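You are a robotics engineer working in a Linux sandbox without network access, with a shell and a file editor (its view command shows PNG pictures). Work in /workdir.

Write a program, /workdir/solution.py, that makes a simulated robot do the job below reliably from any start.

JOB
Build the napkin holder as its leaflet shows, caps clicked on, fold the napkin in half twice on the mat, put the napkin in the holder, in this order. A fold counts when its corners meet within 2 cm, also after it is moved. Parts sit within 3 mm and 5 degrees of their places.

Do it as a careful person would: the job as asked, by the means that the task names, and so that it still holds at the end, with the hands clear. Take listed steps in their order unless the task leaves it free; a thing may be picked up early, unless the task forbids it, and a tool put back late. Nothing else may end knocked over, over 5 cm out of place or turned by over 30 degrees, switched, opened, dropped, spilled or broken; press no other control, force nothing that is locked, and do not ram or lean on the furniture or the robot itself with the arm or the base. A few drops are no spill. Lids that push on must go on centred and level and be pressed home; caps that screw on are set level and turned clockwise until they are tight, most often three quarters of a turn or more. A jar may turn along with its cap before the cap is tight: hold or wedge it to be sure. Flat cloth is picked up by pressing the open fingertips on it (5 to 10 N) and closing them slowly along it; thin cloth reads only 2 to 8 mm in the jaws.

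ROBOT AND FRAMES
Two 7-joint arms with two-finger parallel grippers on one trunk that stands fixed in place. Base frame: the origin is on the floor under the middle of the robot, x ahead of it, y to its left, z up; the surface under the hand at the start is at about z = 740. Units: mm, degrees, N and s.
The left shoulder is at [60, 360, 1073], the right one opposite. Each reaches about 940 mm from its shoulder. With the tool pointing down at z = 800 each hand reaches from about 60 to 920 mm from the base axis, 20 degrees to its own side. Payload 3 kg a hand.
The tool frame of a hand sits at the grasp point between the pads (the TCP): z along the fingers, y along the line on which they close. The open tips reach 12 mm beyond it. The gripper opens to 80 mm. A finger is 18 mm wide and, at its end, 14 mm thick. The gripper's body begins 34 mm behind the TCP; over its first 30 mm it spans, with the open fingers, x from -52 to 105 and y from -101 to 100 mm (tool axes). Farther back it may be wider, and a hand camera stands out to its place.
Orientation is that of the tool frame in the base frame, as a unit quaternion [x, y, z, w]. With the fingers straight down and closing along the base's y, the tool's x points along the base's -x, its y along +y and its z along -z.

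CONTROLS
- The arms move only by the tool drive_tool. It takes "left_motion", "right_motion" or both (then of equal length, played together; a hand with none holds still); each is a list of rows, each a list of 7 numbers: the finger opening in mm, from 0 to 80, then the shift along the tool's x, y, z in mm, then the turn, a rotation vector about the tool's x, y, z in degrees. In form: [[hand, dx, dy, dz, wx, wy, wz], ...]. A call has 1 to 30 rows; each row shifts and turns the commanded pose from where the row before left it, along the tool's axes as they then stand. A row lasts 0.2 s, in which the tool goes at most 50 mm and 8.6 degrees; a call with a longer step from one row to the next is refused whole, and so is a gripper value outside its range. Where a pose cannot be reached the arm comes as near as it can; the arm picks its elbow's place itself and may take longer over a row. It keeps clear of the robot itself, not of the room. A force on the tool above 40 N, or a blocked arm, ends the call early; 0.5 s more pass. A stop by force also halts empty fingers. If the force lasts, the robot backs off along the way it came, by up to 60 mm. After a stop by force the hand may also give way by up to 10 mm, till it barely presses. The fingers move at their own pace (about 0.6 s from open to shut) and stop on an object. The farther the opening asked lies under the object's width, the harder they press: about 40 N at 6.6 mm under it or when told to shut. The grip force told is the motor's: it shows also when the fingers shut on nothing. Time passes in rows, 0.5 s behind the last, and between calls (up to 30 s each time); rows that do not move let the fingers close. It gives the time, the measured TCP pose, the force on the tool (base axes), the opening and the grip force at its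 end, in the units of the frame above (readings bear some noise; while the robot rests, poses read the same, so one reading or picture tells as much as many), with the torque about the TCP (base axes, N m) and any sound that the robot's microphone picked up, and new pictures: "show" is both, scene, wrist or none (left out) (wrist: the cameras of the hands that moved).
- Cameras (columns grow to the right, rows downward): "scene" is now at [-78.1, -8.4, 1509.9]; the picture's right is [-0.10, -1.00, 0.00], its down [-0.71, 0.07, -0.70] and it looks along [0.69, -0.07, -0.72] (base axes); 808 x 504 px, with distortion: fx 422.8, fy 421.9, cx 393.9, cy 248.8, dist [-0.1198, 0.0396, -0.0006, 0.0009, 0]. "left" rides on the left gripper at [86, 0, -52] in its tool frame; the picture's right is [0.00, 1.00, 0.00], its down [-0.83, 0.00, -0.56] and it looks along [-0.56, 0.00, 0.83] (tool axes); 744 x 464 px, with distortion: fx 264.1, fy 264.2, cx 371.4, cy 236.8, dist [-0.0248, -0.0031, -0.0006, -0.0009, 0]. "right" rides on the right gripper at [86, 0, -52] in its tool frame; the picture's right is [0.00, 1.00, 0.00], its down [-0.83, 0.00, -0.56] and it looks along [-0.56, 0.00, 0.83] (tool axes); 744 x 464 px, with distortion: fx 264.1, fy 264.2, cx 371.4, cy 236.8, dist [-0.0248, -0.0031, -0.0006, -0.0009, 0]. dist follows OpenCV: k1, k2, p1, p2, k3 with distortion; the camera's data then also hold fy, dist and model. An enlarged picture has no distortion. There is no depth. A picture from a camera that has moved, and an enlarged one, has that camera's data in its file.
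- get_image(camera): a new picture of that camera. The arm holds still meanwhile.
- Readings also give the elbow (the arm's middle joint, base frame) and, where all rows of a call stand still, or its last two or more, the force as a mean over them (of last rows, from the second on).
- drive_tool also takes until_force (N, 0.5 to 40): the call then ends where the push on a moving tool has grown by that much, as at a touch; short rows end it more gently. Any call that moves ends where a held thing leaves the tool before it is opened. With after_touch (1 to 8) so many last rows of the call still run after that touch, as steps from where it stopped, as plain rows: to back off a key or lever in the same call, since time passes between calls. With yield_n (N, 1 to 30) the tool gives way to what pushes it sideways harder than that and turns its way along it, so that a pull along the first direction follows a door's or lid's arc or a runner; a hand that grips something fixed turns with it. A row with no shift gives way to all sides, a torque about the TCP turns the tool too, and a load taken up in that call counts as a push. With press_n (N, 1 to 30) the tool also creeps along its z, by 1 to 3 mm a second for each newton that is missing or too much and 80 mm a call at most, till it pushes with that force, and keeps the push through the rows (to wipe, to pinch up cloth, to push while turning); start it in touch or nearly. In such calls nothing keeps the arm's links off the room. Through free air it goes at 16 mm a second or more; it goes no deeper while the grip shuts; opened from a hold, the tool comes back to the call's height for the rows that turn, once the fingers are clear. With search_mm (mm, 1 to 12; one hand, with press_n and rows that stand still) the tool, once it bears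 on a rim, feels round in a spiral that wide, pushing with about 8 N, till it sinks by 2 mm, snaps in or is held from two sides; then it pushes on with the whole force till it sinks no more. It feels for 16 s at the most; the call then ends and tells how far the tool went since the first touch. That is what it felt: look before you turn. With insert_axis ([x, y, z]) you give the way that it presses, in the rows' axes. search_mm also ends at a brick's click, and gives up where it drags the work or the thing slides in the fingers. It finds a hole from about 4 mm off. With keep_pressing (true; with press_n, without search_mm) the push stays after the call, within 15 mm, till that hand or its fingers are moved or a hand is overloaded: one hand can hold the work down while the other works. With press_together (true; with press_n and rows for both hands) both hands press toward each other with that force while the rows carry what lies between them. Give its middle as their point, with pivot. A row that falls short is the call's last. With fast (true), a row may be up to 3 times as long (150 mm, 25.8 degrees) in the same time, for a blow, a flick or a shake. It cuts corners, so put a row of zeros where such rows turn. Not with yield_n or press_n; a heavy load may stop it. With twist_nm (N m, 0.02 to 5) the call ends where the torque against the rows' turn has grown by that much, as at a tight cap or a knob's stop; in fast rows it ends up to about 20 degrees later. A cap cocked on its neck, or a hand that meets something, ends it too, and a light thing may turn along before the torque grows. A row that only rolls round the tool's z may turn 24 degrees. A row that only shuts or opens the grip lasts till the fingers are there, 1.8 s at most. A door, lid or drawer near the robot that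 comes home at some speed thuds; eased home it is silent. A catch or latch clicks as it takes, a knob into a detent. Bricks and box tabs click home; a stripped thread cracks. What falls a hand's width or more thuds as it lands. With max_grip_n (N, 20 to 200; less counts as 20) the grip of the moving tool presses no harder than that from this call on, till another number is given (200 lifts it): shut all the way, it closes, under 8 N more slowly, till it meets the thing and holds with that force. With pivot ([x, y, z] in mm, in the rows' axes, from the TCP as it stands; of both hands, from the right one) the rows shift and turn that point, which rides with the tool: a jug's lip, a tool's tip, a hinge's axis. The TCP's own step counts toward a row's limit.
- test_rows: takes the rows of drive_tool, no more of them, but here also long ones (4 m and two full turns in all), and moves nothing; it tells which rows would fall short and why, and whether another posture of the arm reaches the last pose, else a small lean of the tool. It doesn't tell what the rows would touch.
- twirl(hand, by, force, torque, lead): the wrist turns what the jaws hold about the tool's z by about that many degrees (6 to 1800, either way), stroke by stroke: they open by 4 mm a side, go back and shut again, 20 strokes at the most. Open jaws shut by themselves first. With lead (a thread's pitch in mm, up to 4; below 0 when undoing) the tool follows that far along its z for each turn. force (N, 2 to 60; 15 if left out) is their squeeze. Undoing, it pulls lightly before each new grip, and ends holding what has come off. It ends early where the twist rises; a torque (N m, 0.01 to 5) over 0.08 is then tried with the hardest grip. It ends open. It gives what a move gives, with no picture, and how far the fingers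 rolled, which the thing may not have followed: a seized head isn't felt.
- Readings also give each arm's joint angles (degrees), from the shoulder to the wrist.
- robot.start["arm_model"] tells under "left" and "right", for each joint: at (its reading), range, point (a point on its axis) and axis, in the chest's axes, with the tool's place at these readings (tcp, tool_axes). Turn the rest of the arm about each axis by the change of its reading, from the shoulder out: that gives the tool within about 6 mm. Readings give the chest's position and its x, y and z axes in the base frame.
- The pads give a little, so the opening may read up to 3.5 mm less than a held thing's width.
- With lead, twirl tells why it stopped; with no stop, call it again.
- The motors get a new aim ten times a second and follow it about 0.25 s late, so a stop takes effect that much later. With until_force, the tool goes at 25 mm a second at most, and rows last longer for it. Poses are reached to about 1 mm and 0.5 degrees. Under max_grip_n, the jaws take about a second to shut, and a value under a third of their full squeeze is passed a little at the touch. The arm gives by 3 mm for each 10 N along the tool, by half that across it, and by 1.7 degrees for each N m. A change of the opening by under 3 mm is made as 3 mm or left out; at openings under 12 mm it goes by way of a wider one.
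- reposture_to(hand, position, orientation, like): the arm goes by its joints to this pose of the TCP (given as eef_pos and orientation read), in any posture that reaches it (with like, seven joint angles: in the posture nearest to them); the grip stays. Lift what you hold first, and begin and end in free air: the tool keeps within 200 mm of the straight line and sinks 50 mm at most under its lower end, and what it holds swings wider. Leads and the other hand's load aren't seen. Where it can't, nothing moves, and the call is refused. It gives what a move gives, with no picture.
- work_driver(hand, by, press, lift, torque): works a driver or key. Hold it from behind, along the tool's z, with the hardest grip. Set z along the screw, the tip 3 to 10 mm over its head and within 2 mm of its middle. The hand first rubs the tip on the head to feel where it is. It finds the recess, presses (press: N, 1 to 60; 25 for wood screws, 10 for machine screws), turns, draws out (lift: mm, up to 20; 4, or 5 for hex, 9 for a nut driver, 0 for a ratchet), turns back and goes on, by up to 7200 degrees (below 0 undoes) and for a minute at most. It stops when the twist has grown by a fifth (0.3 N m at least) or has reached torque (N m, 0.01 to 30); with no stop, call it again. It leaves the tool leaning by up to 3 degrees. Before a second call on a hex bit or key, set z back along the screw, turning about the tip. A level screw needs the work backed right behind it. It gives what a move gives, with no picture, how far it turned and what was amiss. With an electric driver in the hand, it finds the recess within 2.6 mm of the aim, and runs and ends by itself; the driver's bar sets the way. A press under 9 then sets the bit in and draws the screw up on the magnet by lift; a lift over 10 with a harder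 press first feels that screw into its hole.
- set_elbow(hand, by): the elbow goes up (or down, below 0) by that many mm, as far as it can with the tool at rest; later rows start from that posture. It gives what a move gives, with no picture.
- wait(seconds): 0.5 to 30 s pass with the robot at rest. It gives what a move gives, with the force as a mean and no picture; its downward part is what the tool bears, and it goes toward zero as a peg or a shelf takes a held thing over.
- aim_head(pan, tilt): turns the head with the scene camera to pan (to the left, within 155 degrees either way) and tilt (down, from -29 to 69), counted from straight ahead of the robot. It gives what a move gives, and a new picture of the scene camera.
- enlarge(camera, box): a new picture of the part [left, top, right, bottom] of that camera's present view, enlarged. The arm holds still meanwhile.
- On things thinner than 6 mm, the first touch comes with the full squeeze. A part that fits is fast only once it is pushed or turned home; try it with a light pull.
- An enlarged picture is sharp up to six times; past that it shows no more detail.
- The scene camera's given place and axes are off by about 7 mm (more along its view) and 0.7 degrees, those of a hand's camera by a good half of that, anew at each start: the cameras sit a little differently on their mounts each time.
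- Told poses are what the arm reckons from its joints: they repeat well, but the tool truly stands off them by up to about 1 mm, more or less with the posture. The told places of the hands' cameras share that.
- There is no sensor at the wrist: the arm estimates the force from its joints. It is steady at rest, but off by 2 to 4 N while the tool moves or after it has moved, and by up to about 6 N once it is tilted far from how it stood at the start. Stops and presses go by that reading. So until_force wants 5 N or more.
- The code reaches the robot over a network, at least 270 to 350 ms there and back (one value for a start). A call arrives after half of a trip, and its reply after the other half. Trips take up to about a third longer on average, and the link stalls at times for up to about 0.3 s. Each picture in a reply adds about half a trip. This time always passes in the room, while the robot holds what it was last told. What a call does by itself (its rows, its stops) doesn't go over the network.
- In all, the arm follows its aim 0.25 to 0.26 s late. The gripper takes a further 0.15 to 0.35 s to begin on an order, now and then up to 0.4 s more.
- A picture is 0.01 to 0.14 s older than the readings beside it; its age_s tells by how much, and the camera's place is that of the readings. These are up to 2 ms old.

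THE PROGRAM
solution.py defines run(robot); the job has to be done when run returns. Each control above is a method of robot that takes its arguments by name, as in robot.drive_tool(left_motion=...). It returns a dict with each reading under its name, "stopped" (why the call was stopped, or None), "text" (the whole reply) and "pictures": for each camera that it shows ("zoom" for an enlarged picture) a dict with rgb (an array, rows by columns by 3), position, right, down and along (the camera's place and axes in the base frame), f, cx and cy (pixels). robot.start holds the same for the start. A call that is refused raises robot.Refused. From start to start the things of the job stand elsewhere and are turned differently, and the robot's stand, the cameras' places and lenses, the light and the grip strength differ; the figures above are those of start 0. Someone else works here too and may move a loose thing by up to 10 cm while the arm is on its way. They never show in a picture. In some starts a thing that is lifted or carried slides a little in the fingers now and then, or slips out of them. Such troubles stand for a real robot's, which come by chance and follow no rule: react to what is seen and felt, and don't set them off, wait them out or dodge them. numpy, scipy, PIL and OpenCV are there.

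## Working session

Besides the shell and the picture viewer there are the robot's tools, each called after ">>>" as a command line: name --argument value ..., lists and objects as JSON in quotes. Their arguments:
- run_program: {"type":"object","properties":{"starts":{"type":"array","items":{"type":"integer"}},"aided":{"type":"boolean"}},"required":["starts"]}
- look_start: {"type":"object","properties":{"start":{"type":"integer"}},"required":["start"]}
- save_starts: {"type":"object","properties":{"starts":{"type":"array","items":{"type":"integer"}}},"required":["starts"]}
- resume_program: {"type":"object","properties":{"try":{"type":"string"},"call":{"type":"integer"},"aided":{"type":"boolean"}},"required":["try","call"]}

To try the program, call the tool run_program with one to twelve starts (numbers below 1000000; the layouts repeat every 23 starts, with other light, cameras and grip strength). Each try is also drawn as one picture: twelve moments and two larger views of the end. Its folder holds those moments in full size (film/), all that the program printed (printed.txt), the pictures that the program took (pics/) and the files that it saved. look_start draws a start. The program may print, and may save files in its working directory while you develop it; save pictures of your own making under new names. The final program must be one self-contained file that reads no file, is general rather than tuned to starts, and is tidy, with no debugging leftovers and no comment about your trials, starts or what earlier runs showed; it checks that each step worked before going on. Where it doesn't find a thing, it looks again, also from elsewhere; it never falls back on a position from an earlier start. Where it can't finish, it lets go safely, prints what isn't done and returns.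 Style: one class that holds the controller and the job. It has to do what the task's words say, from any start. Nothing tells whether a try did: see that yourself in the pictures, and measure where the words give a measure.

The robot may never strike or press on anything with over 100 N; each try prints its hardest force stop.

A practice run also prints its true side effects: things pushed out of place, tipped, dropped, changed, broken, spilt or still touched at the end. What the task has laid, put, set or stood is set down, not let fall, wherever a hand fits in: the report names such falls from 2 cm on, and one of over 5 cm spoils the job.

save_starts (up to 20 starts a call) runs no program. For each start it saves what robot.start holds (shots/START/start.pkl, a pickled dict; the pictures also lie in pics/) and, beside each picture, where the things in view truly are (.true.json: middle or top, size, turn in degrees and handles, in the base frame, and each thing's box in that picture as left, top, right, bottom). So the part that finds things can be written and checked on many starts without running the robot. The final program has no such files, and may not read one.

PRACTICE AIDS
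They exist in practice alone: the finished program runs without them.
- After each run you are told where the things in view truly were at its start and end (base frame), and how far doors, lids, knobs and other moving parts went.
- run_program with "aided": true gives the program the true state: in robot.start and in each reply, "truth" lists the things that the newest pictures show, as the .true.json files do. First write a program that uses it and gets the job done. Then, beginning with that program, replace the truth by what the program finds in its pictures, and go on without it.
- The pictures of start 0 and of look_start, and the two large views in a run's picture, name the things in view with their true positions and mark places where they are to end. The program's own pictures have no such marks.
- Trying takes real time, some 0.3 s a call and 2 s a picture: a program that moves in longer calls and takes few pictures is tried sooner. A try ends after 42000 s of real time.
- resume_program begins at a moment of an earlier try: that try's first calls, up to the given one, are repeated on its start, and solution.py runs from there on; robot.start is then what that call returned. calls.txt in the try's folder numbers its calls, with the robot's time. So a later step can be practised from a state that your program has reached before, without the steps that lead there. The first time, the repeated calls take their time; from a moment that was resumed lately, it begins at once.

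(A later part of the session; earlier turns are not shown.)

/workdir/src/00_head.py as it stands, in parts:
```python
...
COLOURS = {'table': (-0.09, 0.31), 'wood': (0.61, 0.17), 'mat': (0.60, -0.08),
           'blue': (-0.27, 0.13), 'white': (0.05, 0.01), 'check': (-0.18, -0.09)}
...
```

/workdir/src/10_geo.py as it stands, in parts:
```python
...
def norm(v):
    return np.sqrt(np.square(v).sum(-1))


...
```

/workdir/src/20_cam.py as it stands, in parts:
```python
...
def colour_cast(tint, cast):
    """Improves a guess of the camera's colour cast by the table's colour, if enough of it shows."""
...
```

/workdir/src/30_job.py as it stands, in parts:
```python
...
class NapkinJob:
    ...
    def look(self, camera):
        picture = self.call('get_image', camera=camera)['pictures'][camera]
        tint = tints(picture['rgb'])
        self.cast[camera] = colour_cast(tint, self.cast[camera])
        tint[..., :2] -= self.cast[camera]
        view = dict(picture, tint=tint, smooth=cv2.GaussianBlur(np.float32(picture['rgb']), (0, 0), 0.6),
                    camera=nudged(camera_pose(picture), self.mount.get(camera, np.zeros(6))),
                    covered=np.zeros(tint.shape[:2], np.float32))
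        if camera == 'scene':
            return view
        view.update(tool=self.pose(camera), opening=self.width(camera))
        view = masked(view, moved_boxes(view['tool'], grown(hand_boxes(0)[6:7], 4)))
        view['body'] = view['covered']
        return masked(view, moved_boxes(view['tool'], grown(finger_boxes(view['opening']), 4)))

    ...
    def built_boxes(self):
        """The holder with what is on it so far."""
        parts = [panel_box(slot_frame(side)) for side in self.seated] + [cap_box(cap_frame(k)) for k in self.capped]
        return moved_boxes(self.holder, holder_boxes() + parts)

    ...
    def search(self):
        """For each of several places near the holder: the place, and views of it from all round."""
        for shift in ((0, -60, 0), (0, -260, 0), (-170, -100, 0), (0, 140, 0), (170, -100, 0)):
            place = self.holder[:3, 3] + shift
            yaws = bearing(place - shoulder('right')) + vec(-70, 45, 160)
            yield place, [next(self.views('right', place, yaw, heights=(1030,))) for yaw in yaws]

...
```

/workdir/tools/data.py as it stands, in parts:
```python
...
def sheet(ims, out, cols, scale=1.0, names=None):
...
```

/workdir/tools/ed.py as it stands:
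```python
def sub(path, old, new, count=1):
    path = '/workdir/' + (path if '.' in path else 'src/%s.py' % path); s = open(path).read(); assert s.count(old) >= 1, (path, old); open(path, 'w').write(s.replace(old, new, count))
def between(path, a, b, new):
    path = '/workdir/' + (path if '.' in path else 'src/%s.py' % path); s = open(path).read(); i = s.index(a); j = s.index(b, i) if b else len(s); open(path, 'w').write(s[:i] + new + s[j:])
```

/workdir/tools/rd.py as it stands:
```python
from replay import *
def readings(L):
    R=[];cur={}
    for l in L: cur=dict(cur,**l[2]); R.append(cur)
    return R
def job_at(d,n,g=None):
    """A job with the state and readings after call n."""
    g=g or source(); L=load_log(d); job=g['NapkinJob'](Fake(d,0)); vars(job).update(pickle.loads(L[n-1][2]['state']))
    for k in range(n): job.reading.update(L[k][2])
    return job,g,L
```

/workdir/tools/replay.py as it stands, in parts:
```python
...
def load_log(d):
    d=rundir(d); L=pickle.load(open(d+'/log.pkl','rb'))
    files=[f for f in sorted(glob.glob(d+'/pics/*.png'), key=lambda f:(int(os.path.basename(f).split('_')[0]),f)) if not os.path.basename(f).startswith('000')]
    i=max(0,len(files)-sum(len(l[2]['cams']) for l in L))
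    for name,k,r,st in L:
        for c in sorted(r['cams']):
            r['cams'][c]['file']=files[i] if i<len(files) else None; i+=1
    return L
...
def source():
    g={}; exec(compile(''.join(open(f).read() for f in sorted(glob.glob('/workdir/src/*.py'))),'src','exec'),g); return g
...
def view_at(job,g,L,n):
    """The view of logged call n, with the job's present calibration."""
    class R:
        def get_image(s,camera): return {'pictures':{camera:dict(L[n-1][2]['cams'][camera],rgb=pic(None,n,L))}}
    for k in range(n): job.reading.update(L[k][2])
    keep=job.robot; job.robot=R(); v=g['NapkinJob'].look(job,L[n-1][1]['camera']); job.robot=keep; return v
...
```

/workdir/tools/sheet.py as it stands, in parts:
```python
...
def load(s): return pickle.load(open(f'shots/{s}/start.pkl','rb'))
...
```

>>> run_program --starts '[2001,2003,2005,2007,2009,2011,2013,2015,2016,2019,2021,2023]' --aided true

```text
start 2001: the program ran to its end; ended at 422 s after 185 calls; force stops 0; side effects: none; picture: runs/253_start2001/film.png
truly, at the start (base frame, mm): holder middle [559.0, -224.0, 768.0], turned -90.0 degrees; snowflake panel middle [542.0, -397.0, 764.0], turned -5.0 degrees; lettered panel middle [539.0, -433.0, 764.0], turned -5.0 degrees; snowflake panel middle [536.0, -469.0, 764.0], turned -5.0 degrees; lettered panel middle [533.0, -505.0, 764.0], turned -5.0 degrees; snow cap middle [799.0, -342.0, 750.0], turned -120.0 degrees; snow cap middle [808.0, -161.0, 750.0], turned -72.0 degrees; snow cap middle [744.0, -293.0, 750.0], turned -70.0 degrees; snow cap middle [723.0, -125.0, 750.0], turned 54.0 degrees; napkin middle [725.0, 181.0, 741.0], its own corners [[540.0, 328.0, 741.0], [576.0, -4.0, 741.0], [910.0, 40.0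, 741.0], [874.0, 356.0, 741.0]], 98% lying open; mat top [710.0, 110.0, 740.0], turned 90.0 degrees; holder top [559.0, -224.0, 748.0], turned 90.0 degrees; panel rest middle [538.0, -451.0, 748.0], turned -95.0 degrees; long snowflake arm middle [585.0, -622.0, 746.0], turned -3.0 degrees
truly, at the end (base frame, mm): holder middle [559.0, -224.0, 768.0], turned -90.0 degrees; snowflake panel middle [542.0, -397.0, 764.0], turned -5.0 degrees; lettered panel middle [539.0, -433.0, 764.0], turned -5.0 degrees; snowflake panel middle [536.0, -469.0, 764.0], turned -5.0 degrees; lettered panel middle [533.0, -505.0, 764.0], turned -5.0 degrees; snow cap middle [799.0, -342.0, 750.0], turned -120.0 degrees; snow cap middle [808.0, -161.0, 750.0], turned -72.0 degrees; snow cap middle [744.0, -293.0, 750.0], turned -70.0 degrees; snow cap middle [723.0, -125.0, 750.0], turned 54.0 degrees; napkin middle [603.0, 42.0, 742.0], its own corners [[683.0, 123.0, 744.0], [679.0, 123.0, 741.0], [681.0, 123.0, 741.0], [681.0, 121.0, 743.0]], 25% lying open; mat top [710.0, 110.0, 740.0], turned 90.0 degrees; holder top [559.0, -224.0, 748.0], turned 90.0 degrees; panel rest middle [538.0, -451.0, 748.0], turned -95.0 degrees
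calls 185 time 421

start 2003: the program ran to its end; ended at 489 s after 213 calls; force stops 0; side effects: none; picture: runs/253_start2003/film.png
truly, at the start (base frame, mm): holder middle [652.0, -169.0, 768.0], turned -93.0 degrees; snowflake panel middle [558.0, -382.0, 764.0], turned 32.0 degrees; lettered panel middle [577.0, -412.0, 764.0], turned 32.0 degrees; snowflake panel middle [596.0, -442.0, 764.0], turned 32.0 degrees; lettered panel middle [616.0, -473.0, 764.0], turned 32.0 degrees; snow cap middle [818.0, -60.0, 750.0], turned 67.0 degrees; snow cap middle [816.0, -185.0, 750.0], turned -79.0 degrees; snow cap middle [755.0, -360.0, 750.0], turned 159.0 degrees; snow cap middle [797.0, -477.0, 750.0], turned 21.0 degrees; napkin middle [695.0, 201.0, 741.0], its own corners [[529.0, 369.0, 741.0], [525.0, 36.0, 741.0], [861.0, 38.0, 741.0], [864.0, 357.0, 741.0]], 98% lying open; mat top [710.0, 160.0, 740.0], turned 90.0 degrees; holder top [652.0, -169.0, 748.0], turned 87.0 degrees; panel rest middle [587.0, -427.0, 748.0], turned -58.0 degrees; long snowflake arm middle [585.0, -572.0, 746.0], turned -3.0 degrees; long snowflake arm middle [735.0, -572.0, 746.0], turned 3.0 degrees; long snowflake arm middle [585.0, -638.0, 746.0], turned 1.0 degrees
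truly, at the end (base frame, mm): holder middle [652.0, -169.0, 768.0], turned -93.0 degrees; snowflake panel middle [558.0, -382.0, 764.0], turned 32.0 degrees; lettered panel middle [577.0, -412.0, 764.0], turned 32.0 degrees; snowflake panel middle [596.0, -442.0, 764.0], turned 32.0 degrees; lettered panel middle [616.0, -473.0, 764.0], turned 32.0 degrees; snow cap middle [818.0, -60.0, 750.0], turned 67.0 degrees; snow cap middle [816.0, -185.0, 750.0], turned -79.0 degrees; snow cap middle [755.0, -360.0, 750.0], turned 159.0 degrees; snow cap middle [797.0, -477.0, 750.0], turned 21.0 degrees; napkin middle [621.0, 152.0, 743.0], its own corners [[712.0, 219.0, 741.0], [723.0, 195.0, 741.0], [725.0, 194.0, 742.0], [723.0, 196.0, 742.0]], 28% lying open; mat top [710.0, 160.0, 740.0], turned 90.0 degrees; holder top [652.0, -169.0, 748.0], turned 87.0 degrees; star ornament pack middle [550.0, 660.0, 778.0], turned -90.0 degrees; snowflake ornament pack middle [650.0, 660.0, 778.0], turned -84.0 degrees
the ridge doesn't hold all the layers
calls 213 time 488

start 2005: the program ran to its end; ended at 504 s after 211 calls; force stops 0; side effects: none; picture: runs/253_start2005/film.png
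truly, at the start (base frame, mm): holder middle [528.0, -69.0, 768.0], turned -97.0 degrees; snowflake panel middle [598.0, -237.0, 764.0], turned -1.0 degrees; lettered panel middle [597.0, -273.0, 764.0], turned -1.0 degrees; snowflake panel middle [597.0, -309.0, 764.0], turned -1.0 degrees; lettered panel middle [596.0, -345.0, 764.0], turned -1.0 degrees; snow cap middle [792.0, 12.0, 750.0], turned 35.0 degrees; snow cap middle [771.0, -329.0, 750.0], turned -46.0 degrees; snow cap middle [730.0, 7.0, 750.0], turned 44.0 degrees; snow cap middle [717.0, -163.0, 750.0], turned -54.0 degrees; napkin middle [737.0, 259.0, 741.0], its own corners [[557.0, 412.0, 741.0], [582.0, 80.0, 741.0], [917.0, 112.0, 741.0], [892.0, 430.0, 741.0]], 97% lying open; mat top [710.0, 260.0, 740.0], turned 90.0 degrees; holder top [528.0, -69.0, 748.0], turned 83.0 degrees; panel rest middle [597.0, -291.0, 748.0], turned -91.0 degrees; long snowflake arm middle [585.0, -472.0, 746.0], turned -3.0 degrees; long snowflake arm middle [585.0, -538.0, 746.0], turned 1.0 degrees
truly, at the end (base frame, mm): holder middle [528.0, -69.0, 768.0], turned -97.0 degrees; snowflake panel middle [598.0, -237.0, 764.0], turned -1.0 degrees; lettered panel middle [597.0, -273.0, 764.0], turned -1.0 degrees; snowflake panel middle [597.0, -309.0, 764.0], turned -1.0 degrees; lettered panel middle [596.0, -345.0, 764.0], turned -1.0 degrees; snow cap middle [792.0, 12.0, 750.0], turned 35.0 degrees; snow cap middle [771.0, -329.0, 750.0], turned -46.0 degrees; snow cap middle [730.0, 7.0, 750.0], turned 44.0 degrees; snow cap middle [717.0, -163.0, 750.0], turned -54.0 degrees; napkin middle [625.0, 201.0, 742.0], its own corners [[729.0, 246.0, 743.0], [725.0, 250.0, 741.0], [727.0, 248.0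, 741.0], [726.0, 245.0, 742.0]], 26% lying open; mat top [710.0, 260.0, 740.0], turned 90.0 degrees; holder top [528.0, -69.0, 748.0], turned 83.0 degrees
calls 211 time 504

start 2007: the program ran to its end; ended at 441 s after 181 calls; force stops 0; side effects: none; picture: runs/253_start2007/film.png
truly, at the start (base frame, mm): holder middle [620.0, -95.0, 768.0], turned -79.0 degrees; snowflake panel middle [640.0, -294.0, 764.0], turned 8.0 degrees; lettered panel middle [645.0, -330.0, 764.0], turned 8.0 degrees; snowflake panel middle [650.0, -365.0, 764.0], turned 8.0 degrees; lettered panel middle [655.0, -401.0, 764.0], turned 8.0 degrees; snow cap middle [802.0, 19.0, 750.0], turned 141.0 degrees; snow cap middle [805.0, -55.0, 750.0], turned -75.0 degrees; snow cap middle [803.0, -266.0, 750.0], turned 5.0 degrees; snow cap middle [802.0, -130.0, 750.0], turned -2.0 degrees; napkin middle [712.0, 324.0, 741.0], its own corners [[501.0, 430.0, 741.0], [603.0, 114.0, 741.0], [921.0, 223.0, 741.0], [823.0, 526.0, 741.0]], 98% lying open; mat top [710.0, 260.0, 740.0], turned 90.0 degrees; holder top [620.0, -95.0, 748.0], turned 101.0 degrees; panel rest middle [647.0, -347.0, 748.0], turned -82.0 degrees; long snowflake arm middle [585.0, -472.0, 746.0], turned -3.0 degrees; long snowflake arm middle [585.0, -538.0, 746.0], turned 1.0 degrees; long snowflake arm middle [735.0, -472.0, 746.0], turned 3.0 degrees
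truly, at the end (base frame, mm): holder middle [620.0, -95.0, 768.0], turned -79.0 degrees; snowflake panel middle [640.0, -294.0, 764.0], turned 8.0 degrees; lettered panel middle [645.0, -330.0, 764.0], turned 8.0 degrees; snowflake panel middle [650.0, -365.0, 764.0], turned 8.0 degrees; lettered panel middle [655.0, -401.0, 764.0], turned 8.0 degrees; snow cap middle [802.0, 19.0, 750.0], turned 141.0 degrees; snow cap middle [805.0, -55.0, 750.0], turned -75.0 degrees; snow cap middle [803.0, -266.0, 750.0], turned 5.0 degrees; snow cap middle [802.0, -130.0, 750.0], turned -2.0 degrees; napkin middle [617.0, 226.0, 742.0], its own corners [[721.0, 274.0, 744.0], [717.0, 274.0, 741.0], [719.0, 274.0, 742.0], [716.0, 273.0, 743.0]], 26% lying open; mat top [710.0, 260.0, 740.0], turned 90.0 degrees; holder top [620.0, -95.0, 748.0], turned 101.0 degrees
calls 181 time 440

start 2009: the program ran to its end; ended at 423 s after 184 calls; force stops 0; side effects: none; picture: runs/253_start2009/film.png
truly, at the start (base frame, mm): holder middle [596.0, -195.0, 768.0], turned -90.0 degrees; snowflake panel middle [600.0, -393.0, 764.0], turned -19.0 degrees; lettered panel middle [588.0, -427.0, 764.0], turned -19.0 degrees; snowflake panel middle [576.0, -461.0, 764.0], turned -19.0 degrees; lettered panel middle [564.0, -495.0, 764.0], turned -19.0 degrees; snow cap middle [749.0, -299.0, 750.0], turned 10.0 degrees; snow cap middle [773.0, -105.0, 750.0], turned -121.0 degrees; snow cap middle [774.0, -236.0, 750.0], turned 73.0 degrees; snow cap middle [799.0, -289.0, 750.0], turned -128.0 degrees; napkin middle [737.0, 172.0, 741.0], its own corners [[557.0, 326.0, 741.0], [581.0, -7.0, 741.0], [916.0, 24.0, 741.0], [893.0, 342.0, 741.0]],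 98% lying open; mat top [710.0, 160.0, 740.0], turned 90.0 degrees; holder top [596.0, -195.0, 748.0], turned 90.0 degrees; panel rest middle [582.0, -444.0, 748.0], turned -109.0 degrees; long snowflake arm middle [585.0, -572.0, 746.0], turned -3.0 degrees
truly, at the end (base frame, mm): holder middle [596.0, -195.0, 768.0], turned -90.0 degrees; snowflake panel middle [600.0, -393.0, 764.0], turned -19.0 degrees; lettered panel middle [588.0, -427.0, 764.0], turned -19.0 degrees; snowflake panel middle [576.0, -461.0, 764.0], turned -19.0 degrees; lettered panel middle [564.0, -495.0, 764.0], turned -19.0 degrees; snow cap middle [749.0, -299.0, 750.0], turned 10.0 degrees; snow cap middle [773.0, -105.0, 750.0], turned -121.0 degrees; snow cap middle [774.0, -236.0, 750.0], turned 73.0 degrees; snow cap middle [799.0, -289.0, 750.0], turned -128.0 degrees; napkin middle [609.0, 65.0, 742.0], its own corners [[691.0, 145.0, 744.0], [686.0, 144.0, 741.0], [688.0, 144.0, 742.0], [688.0, 143.0, 743.0]], 25% lying open; mat top [710.0, 160.0, 740.0], turned 90.0 degrees; holder top [596.0, -195.0, 748.0], turned 90.0 degrees
calls 184 time 422

start 2011: the program ran to its end; ended at 476 s after 188 calls; force stops 0; side effects: none; picture: runs/253_start2011/film.png
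truly, at the start (base frame, mm): holder middle [558.0, -75.0, 768.0], turned -87.0 degrees; snowflake panel middle [550.0, -252.0, 764.0], turned 3.0 degrees; lettered panel middle [552.0, -288.0, 764.0], turned 3.0 degrees; snowflake panel middle [554.0, -324.0, 764.0], turned 3.0 degrees; lettered panel middle [556.0, -360.0, 764.0], turned 3.0 degrees; snow cap middle [742.0, 34.0, 750.0], turned -73.0 degrees; snow cap middle [716.0, -8.0, 750.0], turned 178.0 degrees; snow cap middle [741.0, -177.0, 750.0], turned -119.0 degrees; snow cap middle [799.0, -137.0, 750.0], turned -112.0 degrees; napkin middle [735.0, 313.0, 741.0], its own corners [[553.0, 465.0, 741.0], [582.0, 132.0, 741.0], [917.0, 169.0, 741.0], [888.0, 486.0, 741.0]], 98% lying open; mat top [710.0, 260.0, 740.0], turned 90.0 degrees; holder top [558.0, -75.0, 748.0], turned 93.0 degrees; panel rest middle [553.0, -306.0, 748.0], turned -87.0 degrees; long snowflake arm middle [585.0, -472.0, 746.0], turned -3.0 degrees
truly, at the end (base frame, mm): holder middle [558.0, -75.0, 768.0], turned -87.0 degrees; snowflake panel middle [550.0, -252.0, 764.0], turned 3.0 degrees; lettered panel middle [552.0, -288.0, 764.0], turned 3.0 degrees; snowflake panel middle [554.0, -324.0, 764.0], turned 3.0 degrees; lettered panel middle [556.0, -360.0, 764.0], turned 3.0 degrees; snow cap middle [742.0, 34.0, 750.0], turned -73.0 degrees; snow cap middle [716.0, -8.0, 750.0], turned 178.0 degrees; snow cap middle [741.0, -177.0, 750.0], turned -119.0 degrees; snow cap middle [799.0, -137.0, 750.0], turned -112.0 degrees; napkin middle [624.0, 219.0, 742.0], its own corners [[729.0, 268.0, 744.0], [724.0, 267.0, 741.0], [725.0, 266.0, 742.0], [723.0, 266.0, 743.0]], 26% lying open; mat top [710.0, 260.0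, 740.0], turned 90.0 degrees; holder top [558.0, -75.0, 748.0], turned 93.0 degrees
calls 188 time 475

start 2013: the program ran to its end; ended at 470 s after 213 calls; force stops 0; side effects: none; picture: runs/253_start2013/film.png
truly, at the start (base frame, mm): holder middle [615.0, -285.0, 768.0], turned 86.0 degrees; snowflake panel middle [530.0, -481.0, 764.0], turned -18.0 degrees; lettered panel middle [519.0, -516.0, 764.0], turned -18.0 degrees; snowflake panel middle [509.0, -550.0, 764.0], turned -18.0 degrees; lettered panel middle [498.0, -584.0, 764.0], turned -18.0 degrees; snow cap middle [782.0, -181.0, 750.0], turned -86.0 degrees; snow cap middle [780.0, -228.0, 750.0], turned -61.0 degrees; snow cap middle [799.0, -310.0, 750.0], turned -96.0 degrees; snow cap middle [798.0, -431.0, 750.0], turned 54.0 degrees; napkin middle [750.0, 99.0, 741.0], its own corners [[564.0, 245.0, 741.0], [601.0, -86.0, 741.0], [935.0, -42.0, 741.0], [899.0, 275.0, 741.0]], 98% lying open; mat top [710.0, 60.0, 740.0], turned 90.0 degrees; holder top [615.0, -285.0, 748.0], turned -94.0 degrees; panel rest middle [514.0, -533.0, 748.0], turned -108.0 degrees; long snowflake arm middle [585.0, -672.0, 746.0], turned -3.0 degrees
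truly, at the end (base frame, mm): holder middle [615.0, -285.0, 768.0], turned 86.0 degrees; snowflake panel middle [530.0, -481.0, 764.0], turned -18.0 degrees; lettered panel middle [519.0, -516.0, 764.0], turned -18.0 degrees; snowflake panel middle [509.0, -550.0, 764.0], turned -18.0 degrees; lettered panel middle [498.0, -584.0, 764.0], turned -18.0 degrees; snow cap middle [782.0, -181.0, 750.0], turned -86.0 degrees; snow cap middle [780.0, -228.0, 750.0], turned -61.0 degrees; snow cap middle [799.0, -310.0, 750.0], turned -96.0 degrees; snow cap middle [798.0, -431.0, 750.0], turned 54.0 degrees; napkin middle [580.0, 38.0, 742.0], its own corners [[655.0, 123.0, 743.0], [648.0, 128.0, 741.0], [651.0, 128.0, 741.0], [651.0, 122.0, 742.0]], 26% lying open; mat top [710.0, 60.0, 740.0], turned 90.0 degrees; holder top [615.0, -285.0, 748.0], turned -94.0 degrees
the jaws don't hold all the layers
the jaws don't hold all the layers
the jaws don't hold all the layers
the jaws don't hold all the layers
calls 213 time 470

start 2015: the program ran to its end; ended at 448 s after 183 calls; force stops 0; side effects: none; picture: runs/253_start2015/film.png
truly, at the start (base frame, mm): holder middle [559.0, -82.0, 768.0], turned -89.0 degrees; snowflake panel middle [642.0, -272.0, 764.0], turned -12.0 degrees; lettered panel middle [635.0, -307.0, 764.0], turned -12.0 degrees; snowflake panel middle [627.0, -343.0, 764.0], turned -12.0 degrees; lettered panel middle [620.0, -378.0, 764.0], turned -12.0 degrees; snow cap middle [728.0, -23.0, 750.0], turned -96.0 degrees; snow cap middle [792.0, -44.0, 750.0], turned 73.0 degrees; snow cap middle [817.0, -157.0, 750.0], turned -86.0 degrees; snow cap middle [785.0, -285.0, 750.0], turned -114.0 degrees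; napkin middle [763.0, 321.0, 741.0], its own corners [[564.0, 449.0, 741.0], [633.0, 123.0, 741.0], [961.0, 199.0, 741.0], [894.0, 511.0, 741.0]], 98% lying open; mat top [710.0, 260.0, 740.0], turned 90.0 degrees; holder top [559.0, -82.0, 748.0], turned 91.0 degrees; panel rest middle [631.0, -325.0, 748.0], turned -102.0 degrees; long snowflake arm middle [585.0, -472.0, 746.0], turned -3.0 degrees; long snowflake arm middle [585.0, -538.0, 746.0], turned 1.0 degrees; long snowflake arm middle [735.0, -472.0, 746.0], turned 3.0 degrees
truly, at the end (base frame, mm): holder middle [559.0, -82.0, 768.0], turned -89.0 degrees; snowflake panel middle [642.0, -272.0, 764.0], turned -12.0 degrees; lettered panel middle [635.0, -307.0, 764.0], turned -12.0 degrees; snowflake panel middle [627.0, -343.0, 764.0], turned -12.0 degrees; lettered panel middle [620.0, -378.0, 764.0], turned -12.0 degrees; snow cap middle [728.0, -23.0, 750.0], turned -96.0 degrees; snow cap middle [792.0, -44.0, 750.0], turned 73.0 degrees; snow cap middle [817.0, -157.0, 750.0], turned -86.0 degrees; snow cap middle [785.0, -285.0, 750.0], turned -114.0 degrees; napkin middle [632.0, 203.0, 742.0], its own corners [[736.0, 251.0, 743.0], [731.0, 252.0, 741.0], [733.0, 253.0, 742.0], [733.0, 250.0, 742.0]], 26% lying open; mat top [710.0, 260.0, 740.0], turned 90.0 degrees; holder top [559.0, -82.0, 748.0], turned 91.0 degrees
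calls 183 time 448

start 2016: the program ran to its end; ended at 92 s after 55 calls; force stops 0; side effects: none; picture: runs/253_start2016/film.png
truly, at the start (base frame, mm): holder middle [563.0, 23.0, 768.0], turned -88.0 degrees; snowflake panel middle [621.0, -145.0, 764.0], turned 1.0 degrees; lettered panel middle [622.0, -181.0, 764.0], turned 1.0 degrees; snowflake panel middle [622.0, -217.0, 764.0], turned 1.0 degrees; lettered panel middle [623.0, -253.0, 764.0], turned 1.0 degrees; snow cap middle [749.0, 15.0, 750.0], turned -96.0 degrees; snow cap middle [811.0, 28.0, 750.0], turned -123.0 degrees; snow cap middle [764.0, -142.0, 750.0], turned -39.0 degrees; snow cap middle [761.0, -87.0, 750.0], turned -137.0 degrees; napkin middle [671.0, 390.0, 741.0], its own corners [[451.0, 476.0, 741.0], [582.0, 170.0, 741.0], [889.0, 309.0, 741.0], [762.0, 601.0, 741.0]], 98% lying open; mat top [710.0, 360.0, 740.0], turned 90.0 degrees; holder top [563.0, 23.0, 748.0], turned 92.0 degrees; panel rest middle [622.0, -199.0, 748.0], turned -89.0 degrees; long snowflake arm middle [585.0, -372.0, 746.0], turned -3.0 degrees; long snowflake arm middle [735.0, -372.0, 746.0], turned 3.0 degrees; long snowflake arm middle [585.0, -438.0, 746.0], turned 1.0 degrees
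truly, at the end (base frame, mm): holder middle [563.0, 23.0, 768.0], turned -88.0 degrees; snowflake panel middle [621.0, -145.0, 764.0], turned 1.0 degrees; lettered panel middle [622.0, -181.0, 764.0], turned 1.0 degrees; snowflake panel middle [622.0, -217.0, 764.0], turned 1.0 degrees; lettered panel middle [623.0, -253.0, 764.0], turned 1.0 degrees; snow cap middle [749.0, 15.0, 750.0], turned -96.0 degrees; snow cap middle [811.0, 28.0, 750.0], turned -123.0 degrees; snow cap middle [764.0, -142.0, 750.0], turned -39.0 degrees; snow cap middle [761.0, -87.0, 750.0], turned -137.0 degrees; napkin middle [671.0, 390.0, 741.0], its own corners [[451.0, 476.0, 741.0], [582.0, 170.0, 741.0], [889.0, 309.0, 741.0], [762.0, 601.0, 741.0]], 98% lying open; mat top [710.0, 360.0, 740.0], turned 90.0 degrees; holder top [563.0, 23.0, 748.0], turned 92.0 degrees; star ornament pack middle [550.0, 860.0, 778.0], turned -90.0 degrees; long snowflake arm middle [585.0, -570.0, 746.0], turned 3.0 degrees; snowflake ornament pack middle [650.0, 860.0, 778.0], turned -84.0 degrees; long snowflake arm middle [585.0, -504.0, 746.0], turned -2.0 degrees
the napkin isn't found
the napkin isn't found
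the napkin isn't found
the napkin isn't found
the napkin isn't found
calls 55 time 91

start 2019: the program ran to its end; ended at 473 s after 192 calls; force stops 0; side effects: none; picture: runs/253_start2019/film.png
truly, at the start (base frame, mm): holder middle [610.0, -100.0, 768.0], turned -88.0 degrees; snowflake panel middle [564.0, -292.0, 764.0], turned 3.0 degrees; lettered panel middle [566.0, -328.0, 764.0], turned 3.0 degrees; snowflake panel middle [568.0, -364.0, 764.0], turned 3.0 degrees; lettered panel middle [570.0, -400.0, 764.0], turned 3.0 degrees; snow cap middle [768.0, -99.0, 750.0], turned -75.0 degrees; snow cap middle [806.0, -148.0, 750.0], turned -164.0 degrees; snow cap middle [722.0, -349.0, 750.0], turned -90.0 degrees; snow cap middle [786.0, -252.0, 750.0], turned -52.0 degrees; napkin middle [680.0, 281.0, 741.0], its own corners [[533.0, 466.0, 741.0], [493.0, 135.0, 741.0], [828.0, 101.0, 741.0], [865.0, 418.0, 741.0]], 98% lying open; mat top [710.0, 260.0, 740.0], turned 90.0 degrees; holder top [610.0, -100.0, 748.0], turned 92.0 degrees; panel rest middle [567.0, -346.0, 748.0], turned -87.0 degrees; long snowflake arm middle [585.0, -472.0, 746.0], turned -3.0 degrees; long snowflake arm middle [585.0, -538.0, 746.0], turned 1.0 degrees; long snowflake arm middle [735.0, -472.0, 746.0], turned 3.0 degrees
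truly, at the end (base frame, mm): holder middle [610.0, -100.0, 768.0], turned -88.0 degrees; snowflake panel middle [564.0, -292.0, 764.0], turned 3.0 degrees; lettered panel middle [566.0, -328.0, 764.0], turned 3.0 degrees; snowflake panel middle [568.0, -364.0, 764.0], turned 3.0 degrees; lettered panel middle [570.0, -400.0, 764.0], turned 3.0 degrees; snow cap middle [768.0, -99.0, 750.0], turned -75.0 degrees; snow cap middle [806.0, -148.0, 750.0], turned -164.0 degrees; snow cap middle [722.0, -349.0, 750.0], turned -90.0 degrees; snow cap middle [786.0, -252.0, 750.0], turned -52.0 degrees; napkin middle [625.0, 203.0, 742.0], its own corners [[729.0, 253.0, 743.0], [724.0, 254.0, 741.0], [725.0, 253.0, 741.0], [724.0, 251.0, 742.0]], 26% lying open; mat top [710.0, 260.0, 740.0], turned 90.0 degrees; holder top [610.0, -100.0, 748.0], turned 92.0 degrees
the jaws don't hold the napkin
calls 192 time 472

start 2021: the program ran to its end; ended at 441 s after 189 calls; force stops 0; side effects: none; picture: runs/253_start2021/film.png
truly, at the start (base frame, mm): holder middle [583.0, -13.0, 768.0], turned -89.0 degrees; snowflake panel middle [632.0, -189.0, 764.0], turned -1.0 degrees; lettered panel middle [632.0, -225.0, 764.0], turned -1.0 degrees; snowflake panel middle [631.0, -261.0, 764.0], turned -1.0 degrees; lettered panel middle [631.0, -297.0, 764.0], turned -1.0 degrees; snow cap middle [798.0, -160.0, 750.0], turned -34.0 degrees; snow cap middle [748.0, 88.0, 750.0], turned -34.0 degrees; snow cap middle [804.0, -2.0, 750.0], turned -66.0 degrees; snow cap middle [756.0, -130.0, 750.0], turned -89.0 degrees; napkin middle [740.0, 377.0, 741.0], its own corners [[532.0, 490.0, 741.0], [624.0, 170.0, 741.0], [946.0, 269.0,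 741.0], [857.0, 575.0, 741.0]], 98% lying open; mat top [710.0, 360.0, 740.0], turned 90.0 degrees; holder top [583.0, -13.0, 748.0], turned 91.0 degrees; panel rest middle [632.0, -243.0, 748.0], turned -91.0 degrees; long snowflake arm middle [585.0, -372.0, 746.0], turned -3.0 degrees; long snowflake arm middle [735.0, -372.0, 746.0], turned 3.0 degrees; long snowflake arm middle [585.0, -438.0, 746.0], turned 1.0 degrees
truly, at the end (base frame, mm): holder middle [583.0, -13.0, 768.0], turned -89.0 degrees; snowflake panel middle [632.0, -189.0, 764.0], turned -1.0 degrees; lettered panel middle [632.0, -225.0, 764.0], turned -1.0 degrees; snowflake panel middle [631.0, -261.0, 764.0], turned -1.0 degrees; lettered panel middle [631.0, -297.0, 764.0], turned -1.0 degrees; snow cap middle [798.0, -160.0, 750.0], turned -34.0 degrees; snow cap middle [748.0, 88.0, 750.0], turned -34.0 degrees; snow cap middle [804.0, -2.0, 750.0], turned -66.0 degrees; snow cap middle [756.0, -130.0, 750.0], turned -89.0 degrees; napkin middle [626.0, 287.0, 742.0], its own corners [[732.0, 334.0, 743.0], [723.0, 336.0, 741.0], [727.0, 335.0, 742.0], [727.0, 333.0, 742.0]], 26% lying open; mat top [710.0, 360.0, 740.0], turned 90.0 degrees; holder top [583.0, -13.0, 748.0], turned 91.0 degrees
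calls 189 time 440

start 2023: the program ran to its end; ended at 558 s after 224 calls; force stops 0; side effects: none; picture: runs/253_start2023/film.png
truly, at the start (base frame, mm): holder middle [552.0, 15.0, 768.0], turned -90.0 degrees; snowflake panel middle [624.0, -185.0, 764.0], turned 7.0 degrees; lettered panel middle [628.0, -221.0, 764.0], turned 7.0 degrees; snowflake panel middle [633.0, -256.0, 764.0], turned 7.0 degrees; lettered panel middle [637.0, -292.0, 764.0], turned 7.0 degrees; snow cap middle [754.0, 8.0, 750.0], turned -136.0 degrees; snow cap middle [736.0, -58.0, 750.0], turned 61.0 degrees; snow cap middle [788.0, -140.0, 750.0], turned -112.0 degrees; snow cap middle [807.0, -231.0, 750.0], turned 27.0 degrees; napkin middle [719.0, 405.0, 741.0], its own corners [[491.0, 471.0, 741.0], [652.0, 180.0, 741.0], [943.0, 346.0, 741.0], [791.0, 624.0, 741.0]], 98% lying open; mat top [710.0, 360.0, 740.0], turned 90.0 degrees; holder top [552.0, 15.0, 748.0], turned 90.0 degrees; panel rest middle [630.0, -238.0, 748.0], turned -83.0 degrees; long snowflake arm middle [585.0, -372.0, 746.0], turned -3.0 degrees; long snowflake arm middle [585.0, -438.0, 746.0], turned 1.0 degrees; long snowflake arm middle [735.0, -372.0, 746.0], turned 3.0 degrees
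truly, at the end (base frame, mm): holder middle [552.0, 15.0, 768.0], turned -90.0 degrees; snowflake panel middle [624.0, -185.0, 764.0], turned 7.0 degrees; lettered panel middle [628.0, -221.0, 764.0], turned 7.0 degrees; snowflake panel middle [633.0, -256.0, 764.0], turned 7.0 degrees; lettered panel middle [637.0, -292.0, 764.0], turned 7.0 degrees; snow cap middle [754.0, 8.0, 750.0], turned -136.0 degrees; snow cap middle [736.0, -58.0, 750.0], turned 61.0 degrees; snow cap middle [788.0, -140.0, 750.0], turned -112.0 degrees; napkin middle [624.0, 290.0, 743.0], its own corners [[707.0, 369.0, 741.0], [728.0, 327.0, 741.0], [730.0, 328.0, 742.0], [728.0, 327.0, 743.0]], 28% lying open; mat top [710.0, 360.0, 740.0], turned 90.0 degrees; holder top [552.0, 15.0, 748.0], turned 90.0 degrees
the jaws don't hold all the layers
the jaws don't hold all the layers
the jaws don't hold all the layers
calls 224 time 558
```

```bash
cd /workdir; for f in runs/253_*/summary.txt; do echo "$(dirname $f | cut -d_ -f2): $(cat $f)"; done
```

```text
start2001: d f7 d (4.5/3.8) e9[4,-5,1,0]t15 (4.5/2.4) e3[3,0,2,0]t13 (3.5/3.8) e6[6,0,3,3]t15 (4.5/2.4) e5[2,-2,0,0]t12
start2003: f6 d !ridge doesn't ho#92 (5.0/4.0) e6[2,-4,0,-1]t15 (4.7/4.0) e4[2,-2,0,0]t13 (4.0/4.0) e6[6,0,1,2]t14 (4.3/2.2) e28[-19,0,2,-1]t19
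start2005: d d d f7 d (4.4/3.6) e8[4,-4,1,0]t15 (4.4/2.4) e5[3,-1,0,2]t12 (3.6/2.4) e5[6,1,2,1]t13 (4.0/2.4) e6[5,0,2,2]t13
start2007: d f7 d (4.4/2.4) e6[4,-2,3,0]t15 (4.2/3.5) e5[5,0,2,0]t13 (4.2/3.5) e5[4,0,1,0]t14 (4.4/3.5) e5[3,-1,1,-2]t13
start2009: d f8 d (4.4/4.1) e10[4,-6,0,-2]t17 (4.4/4.1) e5[2,-2,0,0]t14 (4.8/4.1) e5[2,-2,0,0]t14 (4.8/4.4) e5[4,-2,0,0]t13
start2011: d f7 d (4.3/2.3) e9[4,-5,1,-1]t15 (4.3/3.5) e5[3,-1,0,-1]t14 (4.3/3.9) e5[2,-3,0,-2]t13 (4.3/3.9) e6[4,-1,1,-1]t13
start2013: d f8 d (4.9/3.8) e8[2,-6,0,-2]t15 (4.5/4.2) e4[2,-2,0,0]t12 !jaws don't hold #153 !jaws don't hold #173 !jaws don't hold #193 !jaws don't hold #212 !ep failed again #213
start2015: d f7 d (4.3/2.5) e12[3,-6,4,1]t16 (4.3/4.0) e5[2,-2,0,-1]t14 (4.7/4.0) e5[4,-1,1,0]t14 (4.3/4.0) e5[4,-1,0,1]t14
start2016: !napkin isn't fou#23 !napkin isn't fou#31 !napkin isn't fou#39 !napkin isn't fou#47 !napkin isn't fou#55 !ep failed again #55
start2019: !jaws don't hold #35 f9 d (4.6/4.2) e10[3,-7,-2,-1]t16 (4.4/4.4) e5[3,-1,0,1]t15 (4.6/4.4) e5[4,-1,0,1]t15 (4.6/4.4) e5[2,-3,-1,-2]t15
start2021: d f7 d (4.7/4.4) e9[3,-6,2,0]t16 (4.7/4.2) e6[5,-2,1,1]t16 (4.7/4.2) e6[3,-2,0,-1]t15 (4.4/3.9) e9[5,-4,0,1]t17
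start2023: d f7 d (4.8/3.8) e7[0,-6,0,-2]t15 (4.8/3.9) e5[2,-3,0,-1]t15 (4.1/2.2) e27[-18,-1,1,-1]t18 !jaws don't hold #183 !jaws don't hold #202 !jaws don't hold #223 !ep failed again #224
```

```bash
cd /workdir/tools; grep -n "camera" ../runs/253_start2016/spy.txt | head -14 | cut -c1-100; python3 - <<'E'
from rd import *
d='/workdir/runs/253_start2016'; L=load_log(d); ims=[]
for n,l in enumerate(L[:24],1):
    if l[0]=='get_image' and l[1]['camera']=='scene':
        job,g,_=job_at(d,n); v=view_at(job,g,L,n)
        v=g['masked'](v,g['grown'](job.built_boxes(),15))
        places,cloth,seen=g['napkin_plan'](v,(600,200),(340,480)); print(n,job.cast['scene'],cloth.sum(),g['find_napkin'](v,(600,200),(340,480)))
        if len(ims)<4:
            D=np.stack([g['norm'](v['tint'][...,:2]-np.float32(c)) for c in g['COLOURS'].values()],-1).argmin(-1)
            pal=np.uint8([(0,120,0),(220,170,90),(170,60,40),(40,120,255),(255,255,255),(120,60,200)])
            ims+=[v['rgb'],pal[D]]
sheet(ims,'/workdir/v/a.png',2,1.0,list(range(4)))
E
```

```text
6:#6 measure_holder>overviews camera=scene
8:#8 measure_holder>views camera=left
13:#12 measure_holder>views camera=right
16:#14 see_caps>views camera=right
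19:#17 see_napkin>overviews camera=scene
21:#19 see_napkin>overviews camera=scene
23:#21 see_napkin>overviews camera=scene
25:#23 see_napkin>overviews camera=scene
27:#25 see_napkin>overviews camera=scene
29:#27 see_napkin>overviews camera=scene
31:#29 see_napkin>overviews camera=scene
33:#31 see_napkin>overviews camera=scene
35:#33 see_napkin>overviews camera=scene
37:#35 see_napkin>overviews camera=sceneTraceback (most recent call last):
  File "<stdin>", line 6, in <module>
  File "src", line 1077, in built_boxes
  File "src", line 145, in moved_boxes
ValueError: matmul: Input operand 0 does not have enough dimensions (has 0, gufunc core with signature (n?,k),(k,m?)->(n?,m?) requires 1)
```

View /workdir/v/a.png

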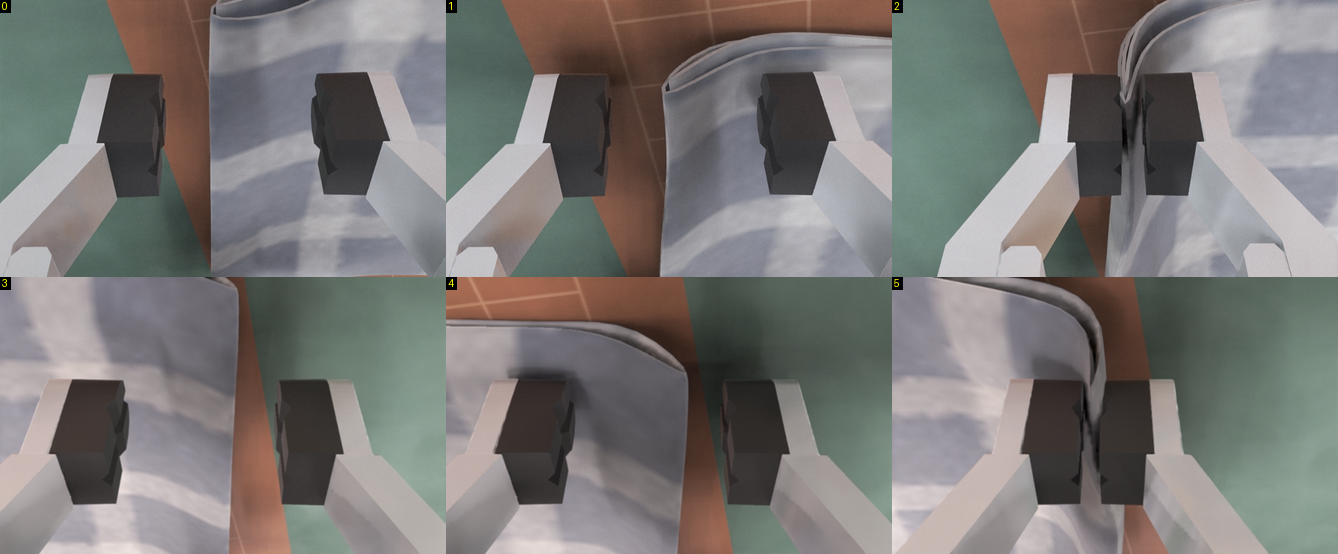

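```bash
cd /workdir/tools; python3 - <<'E'
from rd import *
d='/workdir/runs/253_start2016'; L=load_log(d); ims=[]
for n in (17,19,21,23):
        job,g,_=job_at(d,n); v=view_at(job,g,L,n)
        v=g['masked'](v,g['grown'](job.built_boxes(),15))
        places,cloth,seen=g['napkin_plan'](v,(600,200),(340,480)); print(n,job.cast['scene'],cloth.sum(),g['find_napkin'](v,(600,200),(340,480)))
        if n==21:
            D=np.stack([g['norm'](v['tint'][...,:2]-np.float32(c)) for c in g['COLOURS'].values()],-1).argmin(-1)
            pal=np.uint8([(0,120,0),(220,170,90),(170,60,40),(40,120,255),(255,255,255),(120,60,200)])
            ims+=[v['rgb'],pal[D]]
sheet(ims,'/workdir/v/a.png',2,1.0,list(range(4)))
E
```

```text
17 [0. 0.] 0 None
19 [0. 0.] 0 None
21 [0. 0.] 0 None
23 [0. 0.] 0 None
```

View /workdir/v/a.png

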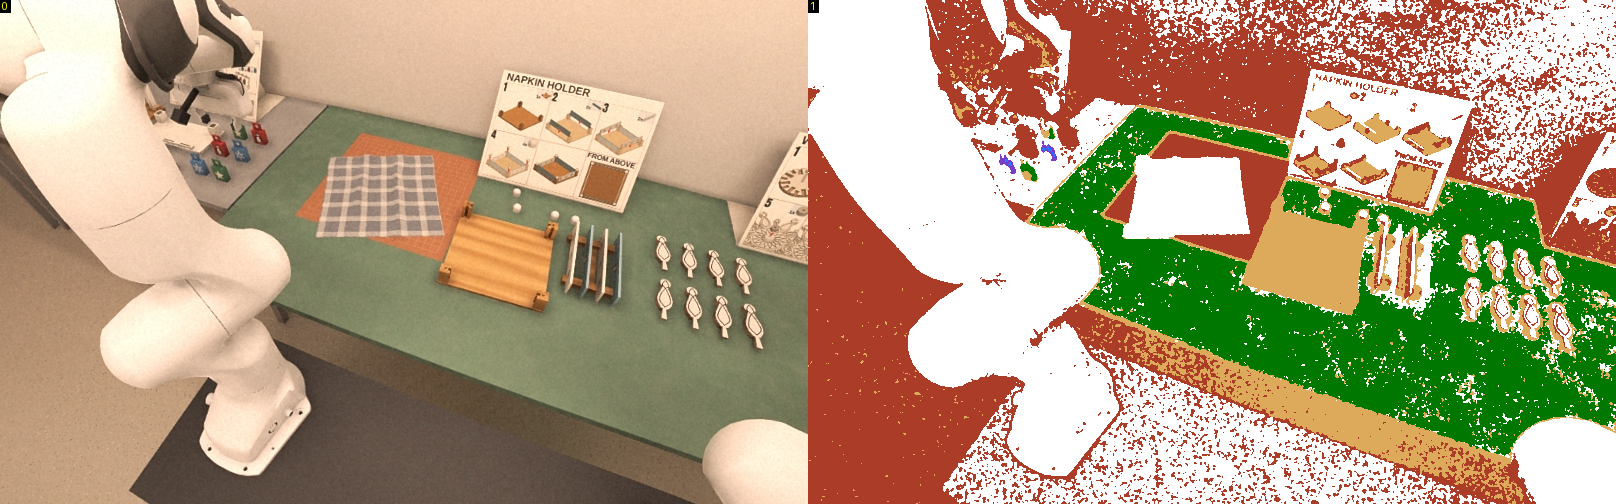

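```bash
cd /workdir/tools; cat > t38.py <<'E'
from rd import *
import re
from multiprocessing import Pool
g=source()
fs={}
for f in glob.glob('/workdir/runs/*/pics/000_scene.png')+glob.glob('/workdir/shots/*/pics/000_scene.png'):
    fs[re.search(r'(\d+)/pics',f).group(1)]=f
def one(a):
    s,f=a; out=[]
    for c in ('scene','left','right'):
        t=g['tints'](np.array(Image.open(f.replace('scene',c)).convert('RGB')))
        col=t[::4,::4,:2].reshape(-1,2)-g['COLOURS']['table']
        H,x,y=np.histogram2d(*col.T,bins=(100,36),range=((-.5,.5),(-.16,.2)))
        H=g['ndimage'].gaussian_filter(H,3); i,j=np.unravel_index(H.argmax(),H.shape); m=np.array([x[i]+.005,y[j]+.005])
        out.append((int(s),c,m,g['colour_cast'](t,np.zeros(2)),(g['norm'](col-m)<.1).mean(),np.median(t[::4,::4,2].ravel()[g['norm'](col-m)<.1])))
    return out
with Pool(4) as p: R=sum(p.map(one,list(fs.items())),[])
pickle.dump(R,open('/tmp/casts.pkl','wb'))
for c in ('scene','left','right'):
    A=np.array([np.r_[r[2],r[3],r[4],np.exp(r[5]),r[0]] for r in R if r[1]==c and r[4]>0.08])
    print(c,len(A)); print(np.percentile(A[:,[0,1,5]],[0,1,5,50,95,99,100],axis=0).T.round(2))
    B=A[np.abs(A[:,:2]-A[:,2:4]).max(1)>0.05]; print(B.round(2))
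E
python3 -c "
import numpy as np; np.set_printoptions(suppress=True,linewidth=200); exec(open('t38.py').read())"
```

```text
scene 127
[[ -0.14  -0.13  -0.09   0.03   0.14   0.19   0.34]
 [ -0.08  -0.05  -0.04   0.     0.05   0.06   0.08]
 [ 97.99  98.31 100.5  116.37 135.48 148.3  156.97]]
[[   0.34    0.      0.      0.      0.23  117.31 2016.  ]]
left 127
[[ -0.14  -0.1   -0.06   0.04   0.16   0.19   0.21]
 [ -0.06  -0.06  -0.06  -0.01   0.05   0.07   0.12]
 [ 59.54  94.72 101.93 119.17 142.16 152.7  153.87]]
[]
right 127
[[ -0.14  -0.14  -0.07   0.03   0.15   0.2    0.22]
 [ -0.08  -0.06  -0.05  -0.01   0.04   0.05   0.05]
 [ 97.34  98.6   99.85 115.75 131.18 146.65 147.95]]
[]
```

```bash
cd /workdir/tools; python3 - <<'E'
from ed import *
between('20_cam','def colour_cast','def has_colour','''def colour_cast(tint, cast):
    """Improves a guess of the camera's colour cast by the table's colour, if enough of it shows."""
    colours = tint[::4, ::4, :2].reshape(-1, 2) - COLOURS['table']
    for radii in ((0.25 if cast.any() else 0.5, 0.16), (0.2, 0.1), (0.12, 0.075), (0.08, 0.05)):
        table = norm((colours - cast) / radii) < 1
        if table.mean() < 0.08:
            break
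        cast = np.median(colours[table], axis=0)
    return cast


''')
import pickle,numpy as np
R=pickle.load(open('/tmp/casts.pkl','rb'))
for s in sorted({r[0] for r in R if r[0]>1000}): print(s,*[r[2].round(2) for r in R if r[0]==s])
E
ls ../shots | wc -l; ls ../shots/$(ls ../shots | head -1)/*
```

```text
2001 [0.02 0.03] [0.05 0.02] [-0.01  0.02]
2003 [0.06 0.03] [0.06 0.  ] [0.06 0.02]
2005 [-0.01 -0.04] [0.03 0.02] [ 0.08 -0.01]
2007 [0.08 0.05] [0.12 0.05] [0.04 0.05]
2009 [0.05 0.05] [0.09 0.03] [ 0.22 -0.02]
2011 [-0.08  0.02] [-0.03  0.03] [ 0.02 -0.01]
2013 [ 0.07 -0.01] [-0.02 -0.01] [-0.06  0.02]
2015 [-0.03  0.02] [ 0.03 -0.01] [-0.04  0.  ]
2016 [0.34 0.  ] [0.12 0.06] [0.09 0.02]
2019 [ 0.09 -0.02] [0.03 0.  ] [ 0.04 -0.06]
2021 [-0.02  0.  ] [-0.02  0.02] [ 0.08 -0.04]
2023 [-0.01  0.02] [-0.02  0.02] [-0.02  0.03]
26
../shots/0/start.pkl

../shots/0/pics:
000_left.json
000_left.png
000_left.true.json
000_right.json
000_right.png
000_right.true.json
000_scene.json
000_scene.png
000_scene.true.json
```

>>> save_starts --starts '[3001,4517,7723,10009,15233,21871,33340,48002,59977,71234,90210,100003,123456,200017,314159,402981,555555,678901,800123,999983]'

```text
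shots/3001: start.pkl, pics/000_scene.true.json, pics/000_right.true.json, pics/000_left.true.json
shots/4517: start.pkl, pics/000_scene.true.json, pics/000_right.true.json, pics/000_left.true.json
shots/7723: start.pkl, pics/000_scene.true.json, pics/000_right.true.json, pics/000_left.true.json
shots/10009: start.pkl, pics/000_scene.true.json, pics/000_right.true.json, pics/000_left.true.json
shots/15233: start.pkl, pics/000_scene.true.json, pics/000_right.true.json, pics/000_left.true.json
shots/21871: start.pkl, pics/000_scene.true.json, pics/000_right.true.json, pics/000_left.true.json
shots/33340: start.pkl, pics/000_scene.true.json, pics/000_right.true.json, pics/000_left.true.json
shots/48002: start.pkl, pics/000_scene.true.json, pics/000_right.true.json, pics/000_left.true.json
shots/59977: start.pkl, pics/000_scene.true.json, pics/000_right.true.json, pics/000_left.true.json
shots/71234: start.pkl, pics/000_scene.true.json, pics/000_right.true.json, pics/000_left.true.json
shots/90210: start.pkl, pics/000_scene.true.json, pics/000_right.true.json, pics/000_left.true.json
shots/100003: start.pkl, pics/000_scene.true.json, pics/000_right.true.json, pics/000_left.true.json
shots/123456: start.pkl, pics/000_scene.true.json, pics/000_right.true.json, pics/000_left.true.json
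shots/200017: start.pkl, pics/000_scene.true.json, pics/000_right.true.json, pics/000_left.true.json
shots/314159: start.pkl, pics/000_scene.true.json, pics/000_right.true.json, pics/000_left.true.json
shots/402981: start.pkl, pics/000_scene.true.json, pics/000_right.true.json, pics/000_left.true.json
shots/555555: start.pkl, pics/000_scene.true.json, pics/000_right.true.json, pics/000_left.true.json
shots/678901: start.pkl, pics/000_scene.true.json, pics/000_right.true.json, pics/000_left.true.json
shots/800123: start.pkl, pics/000_scene.true.json, pics/000_right.true.json, pics/000_left.true.json
shots/999983: start.pkl, pics/000_scene.true.json, pics/000_right.true.json, pics/000_left.true.json
```

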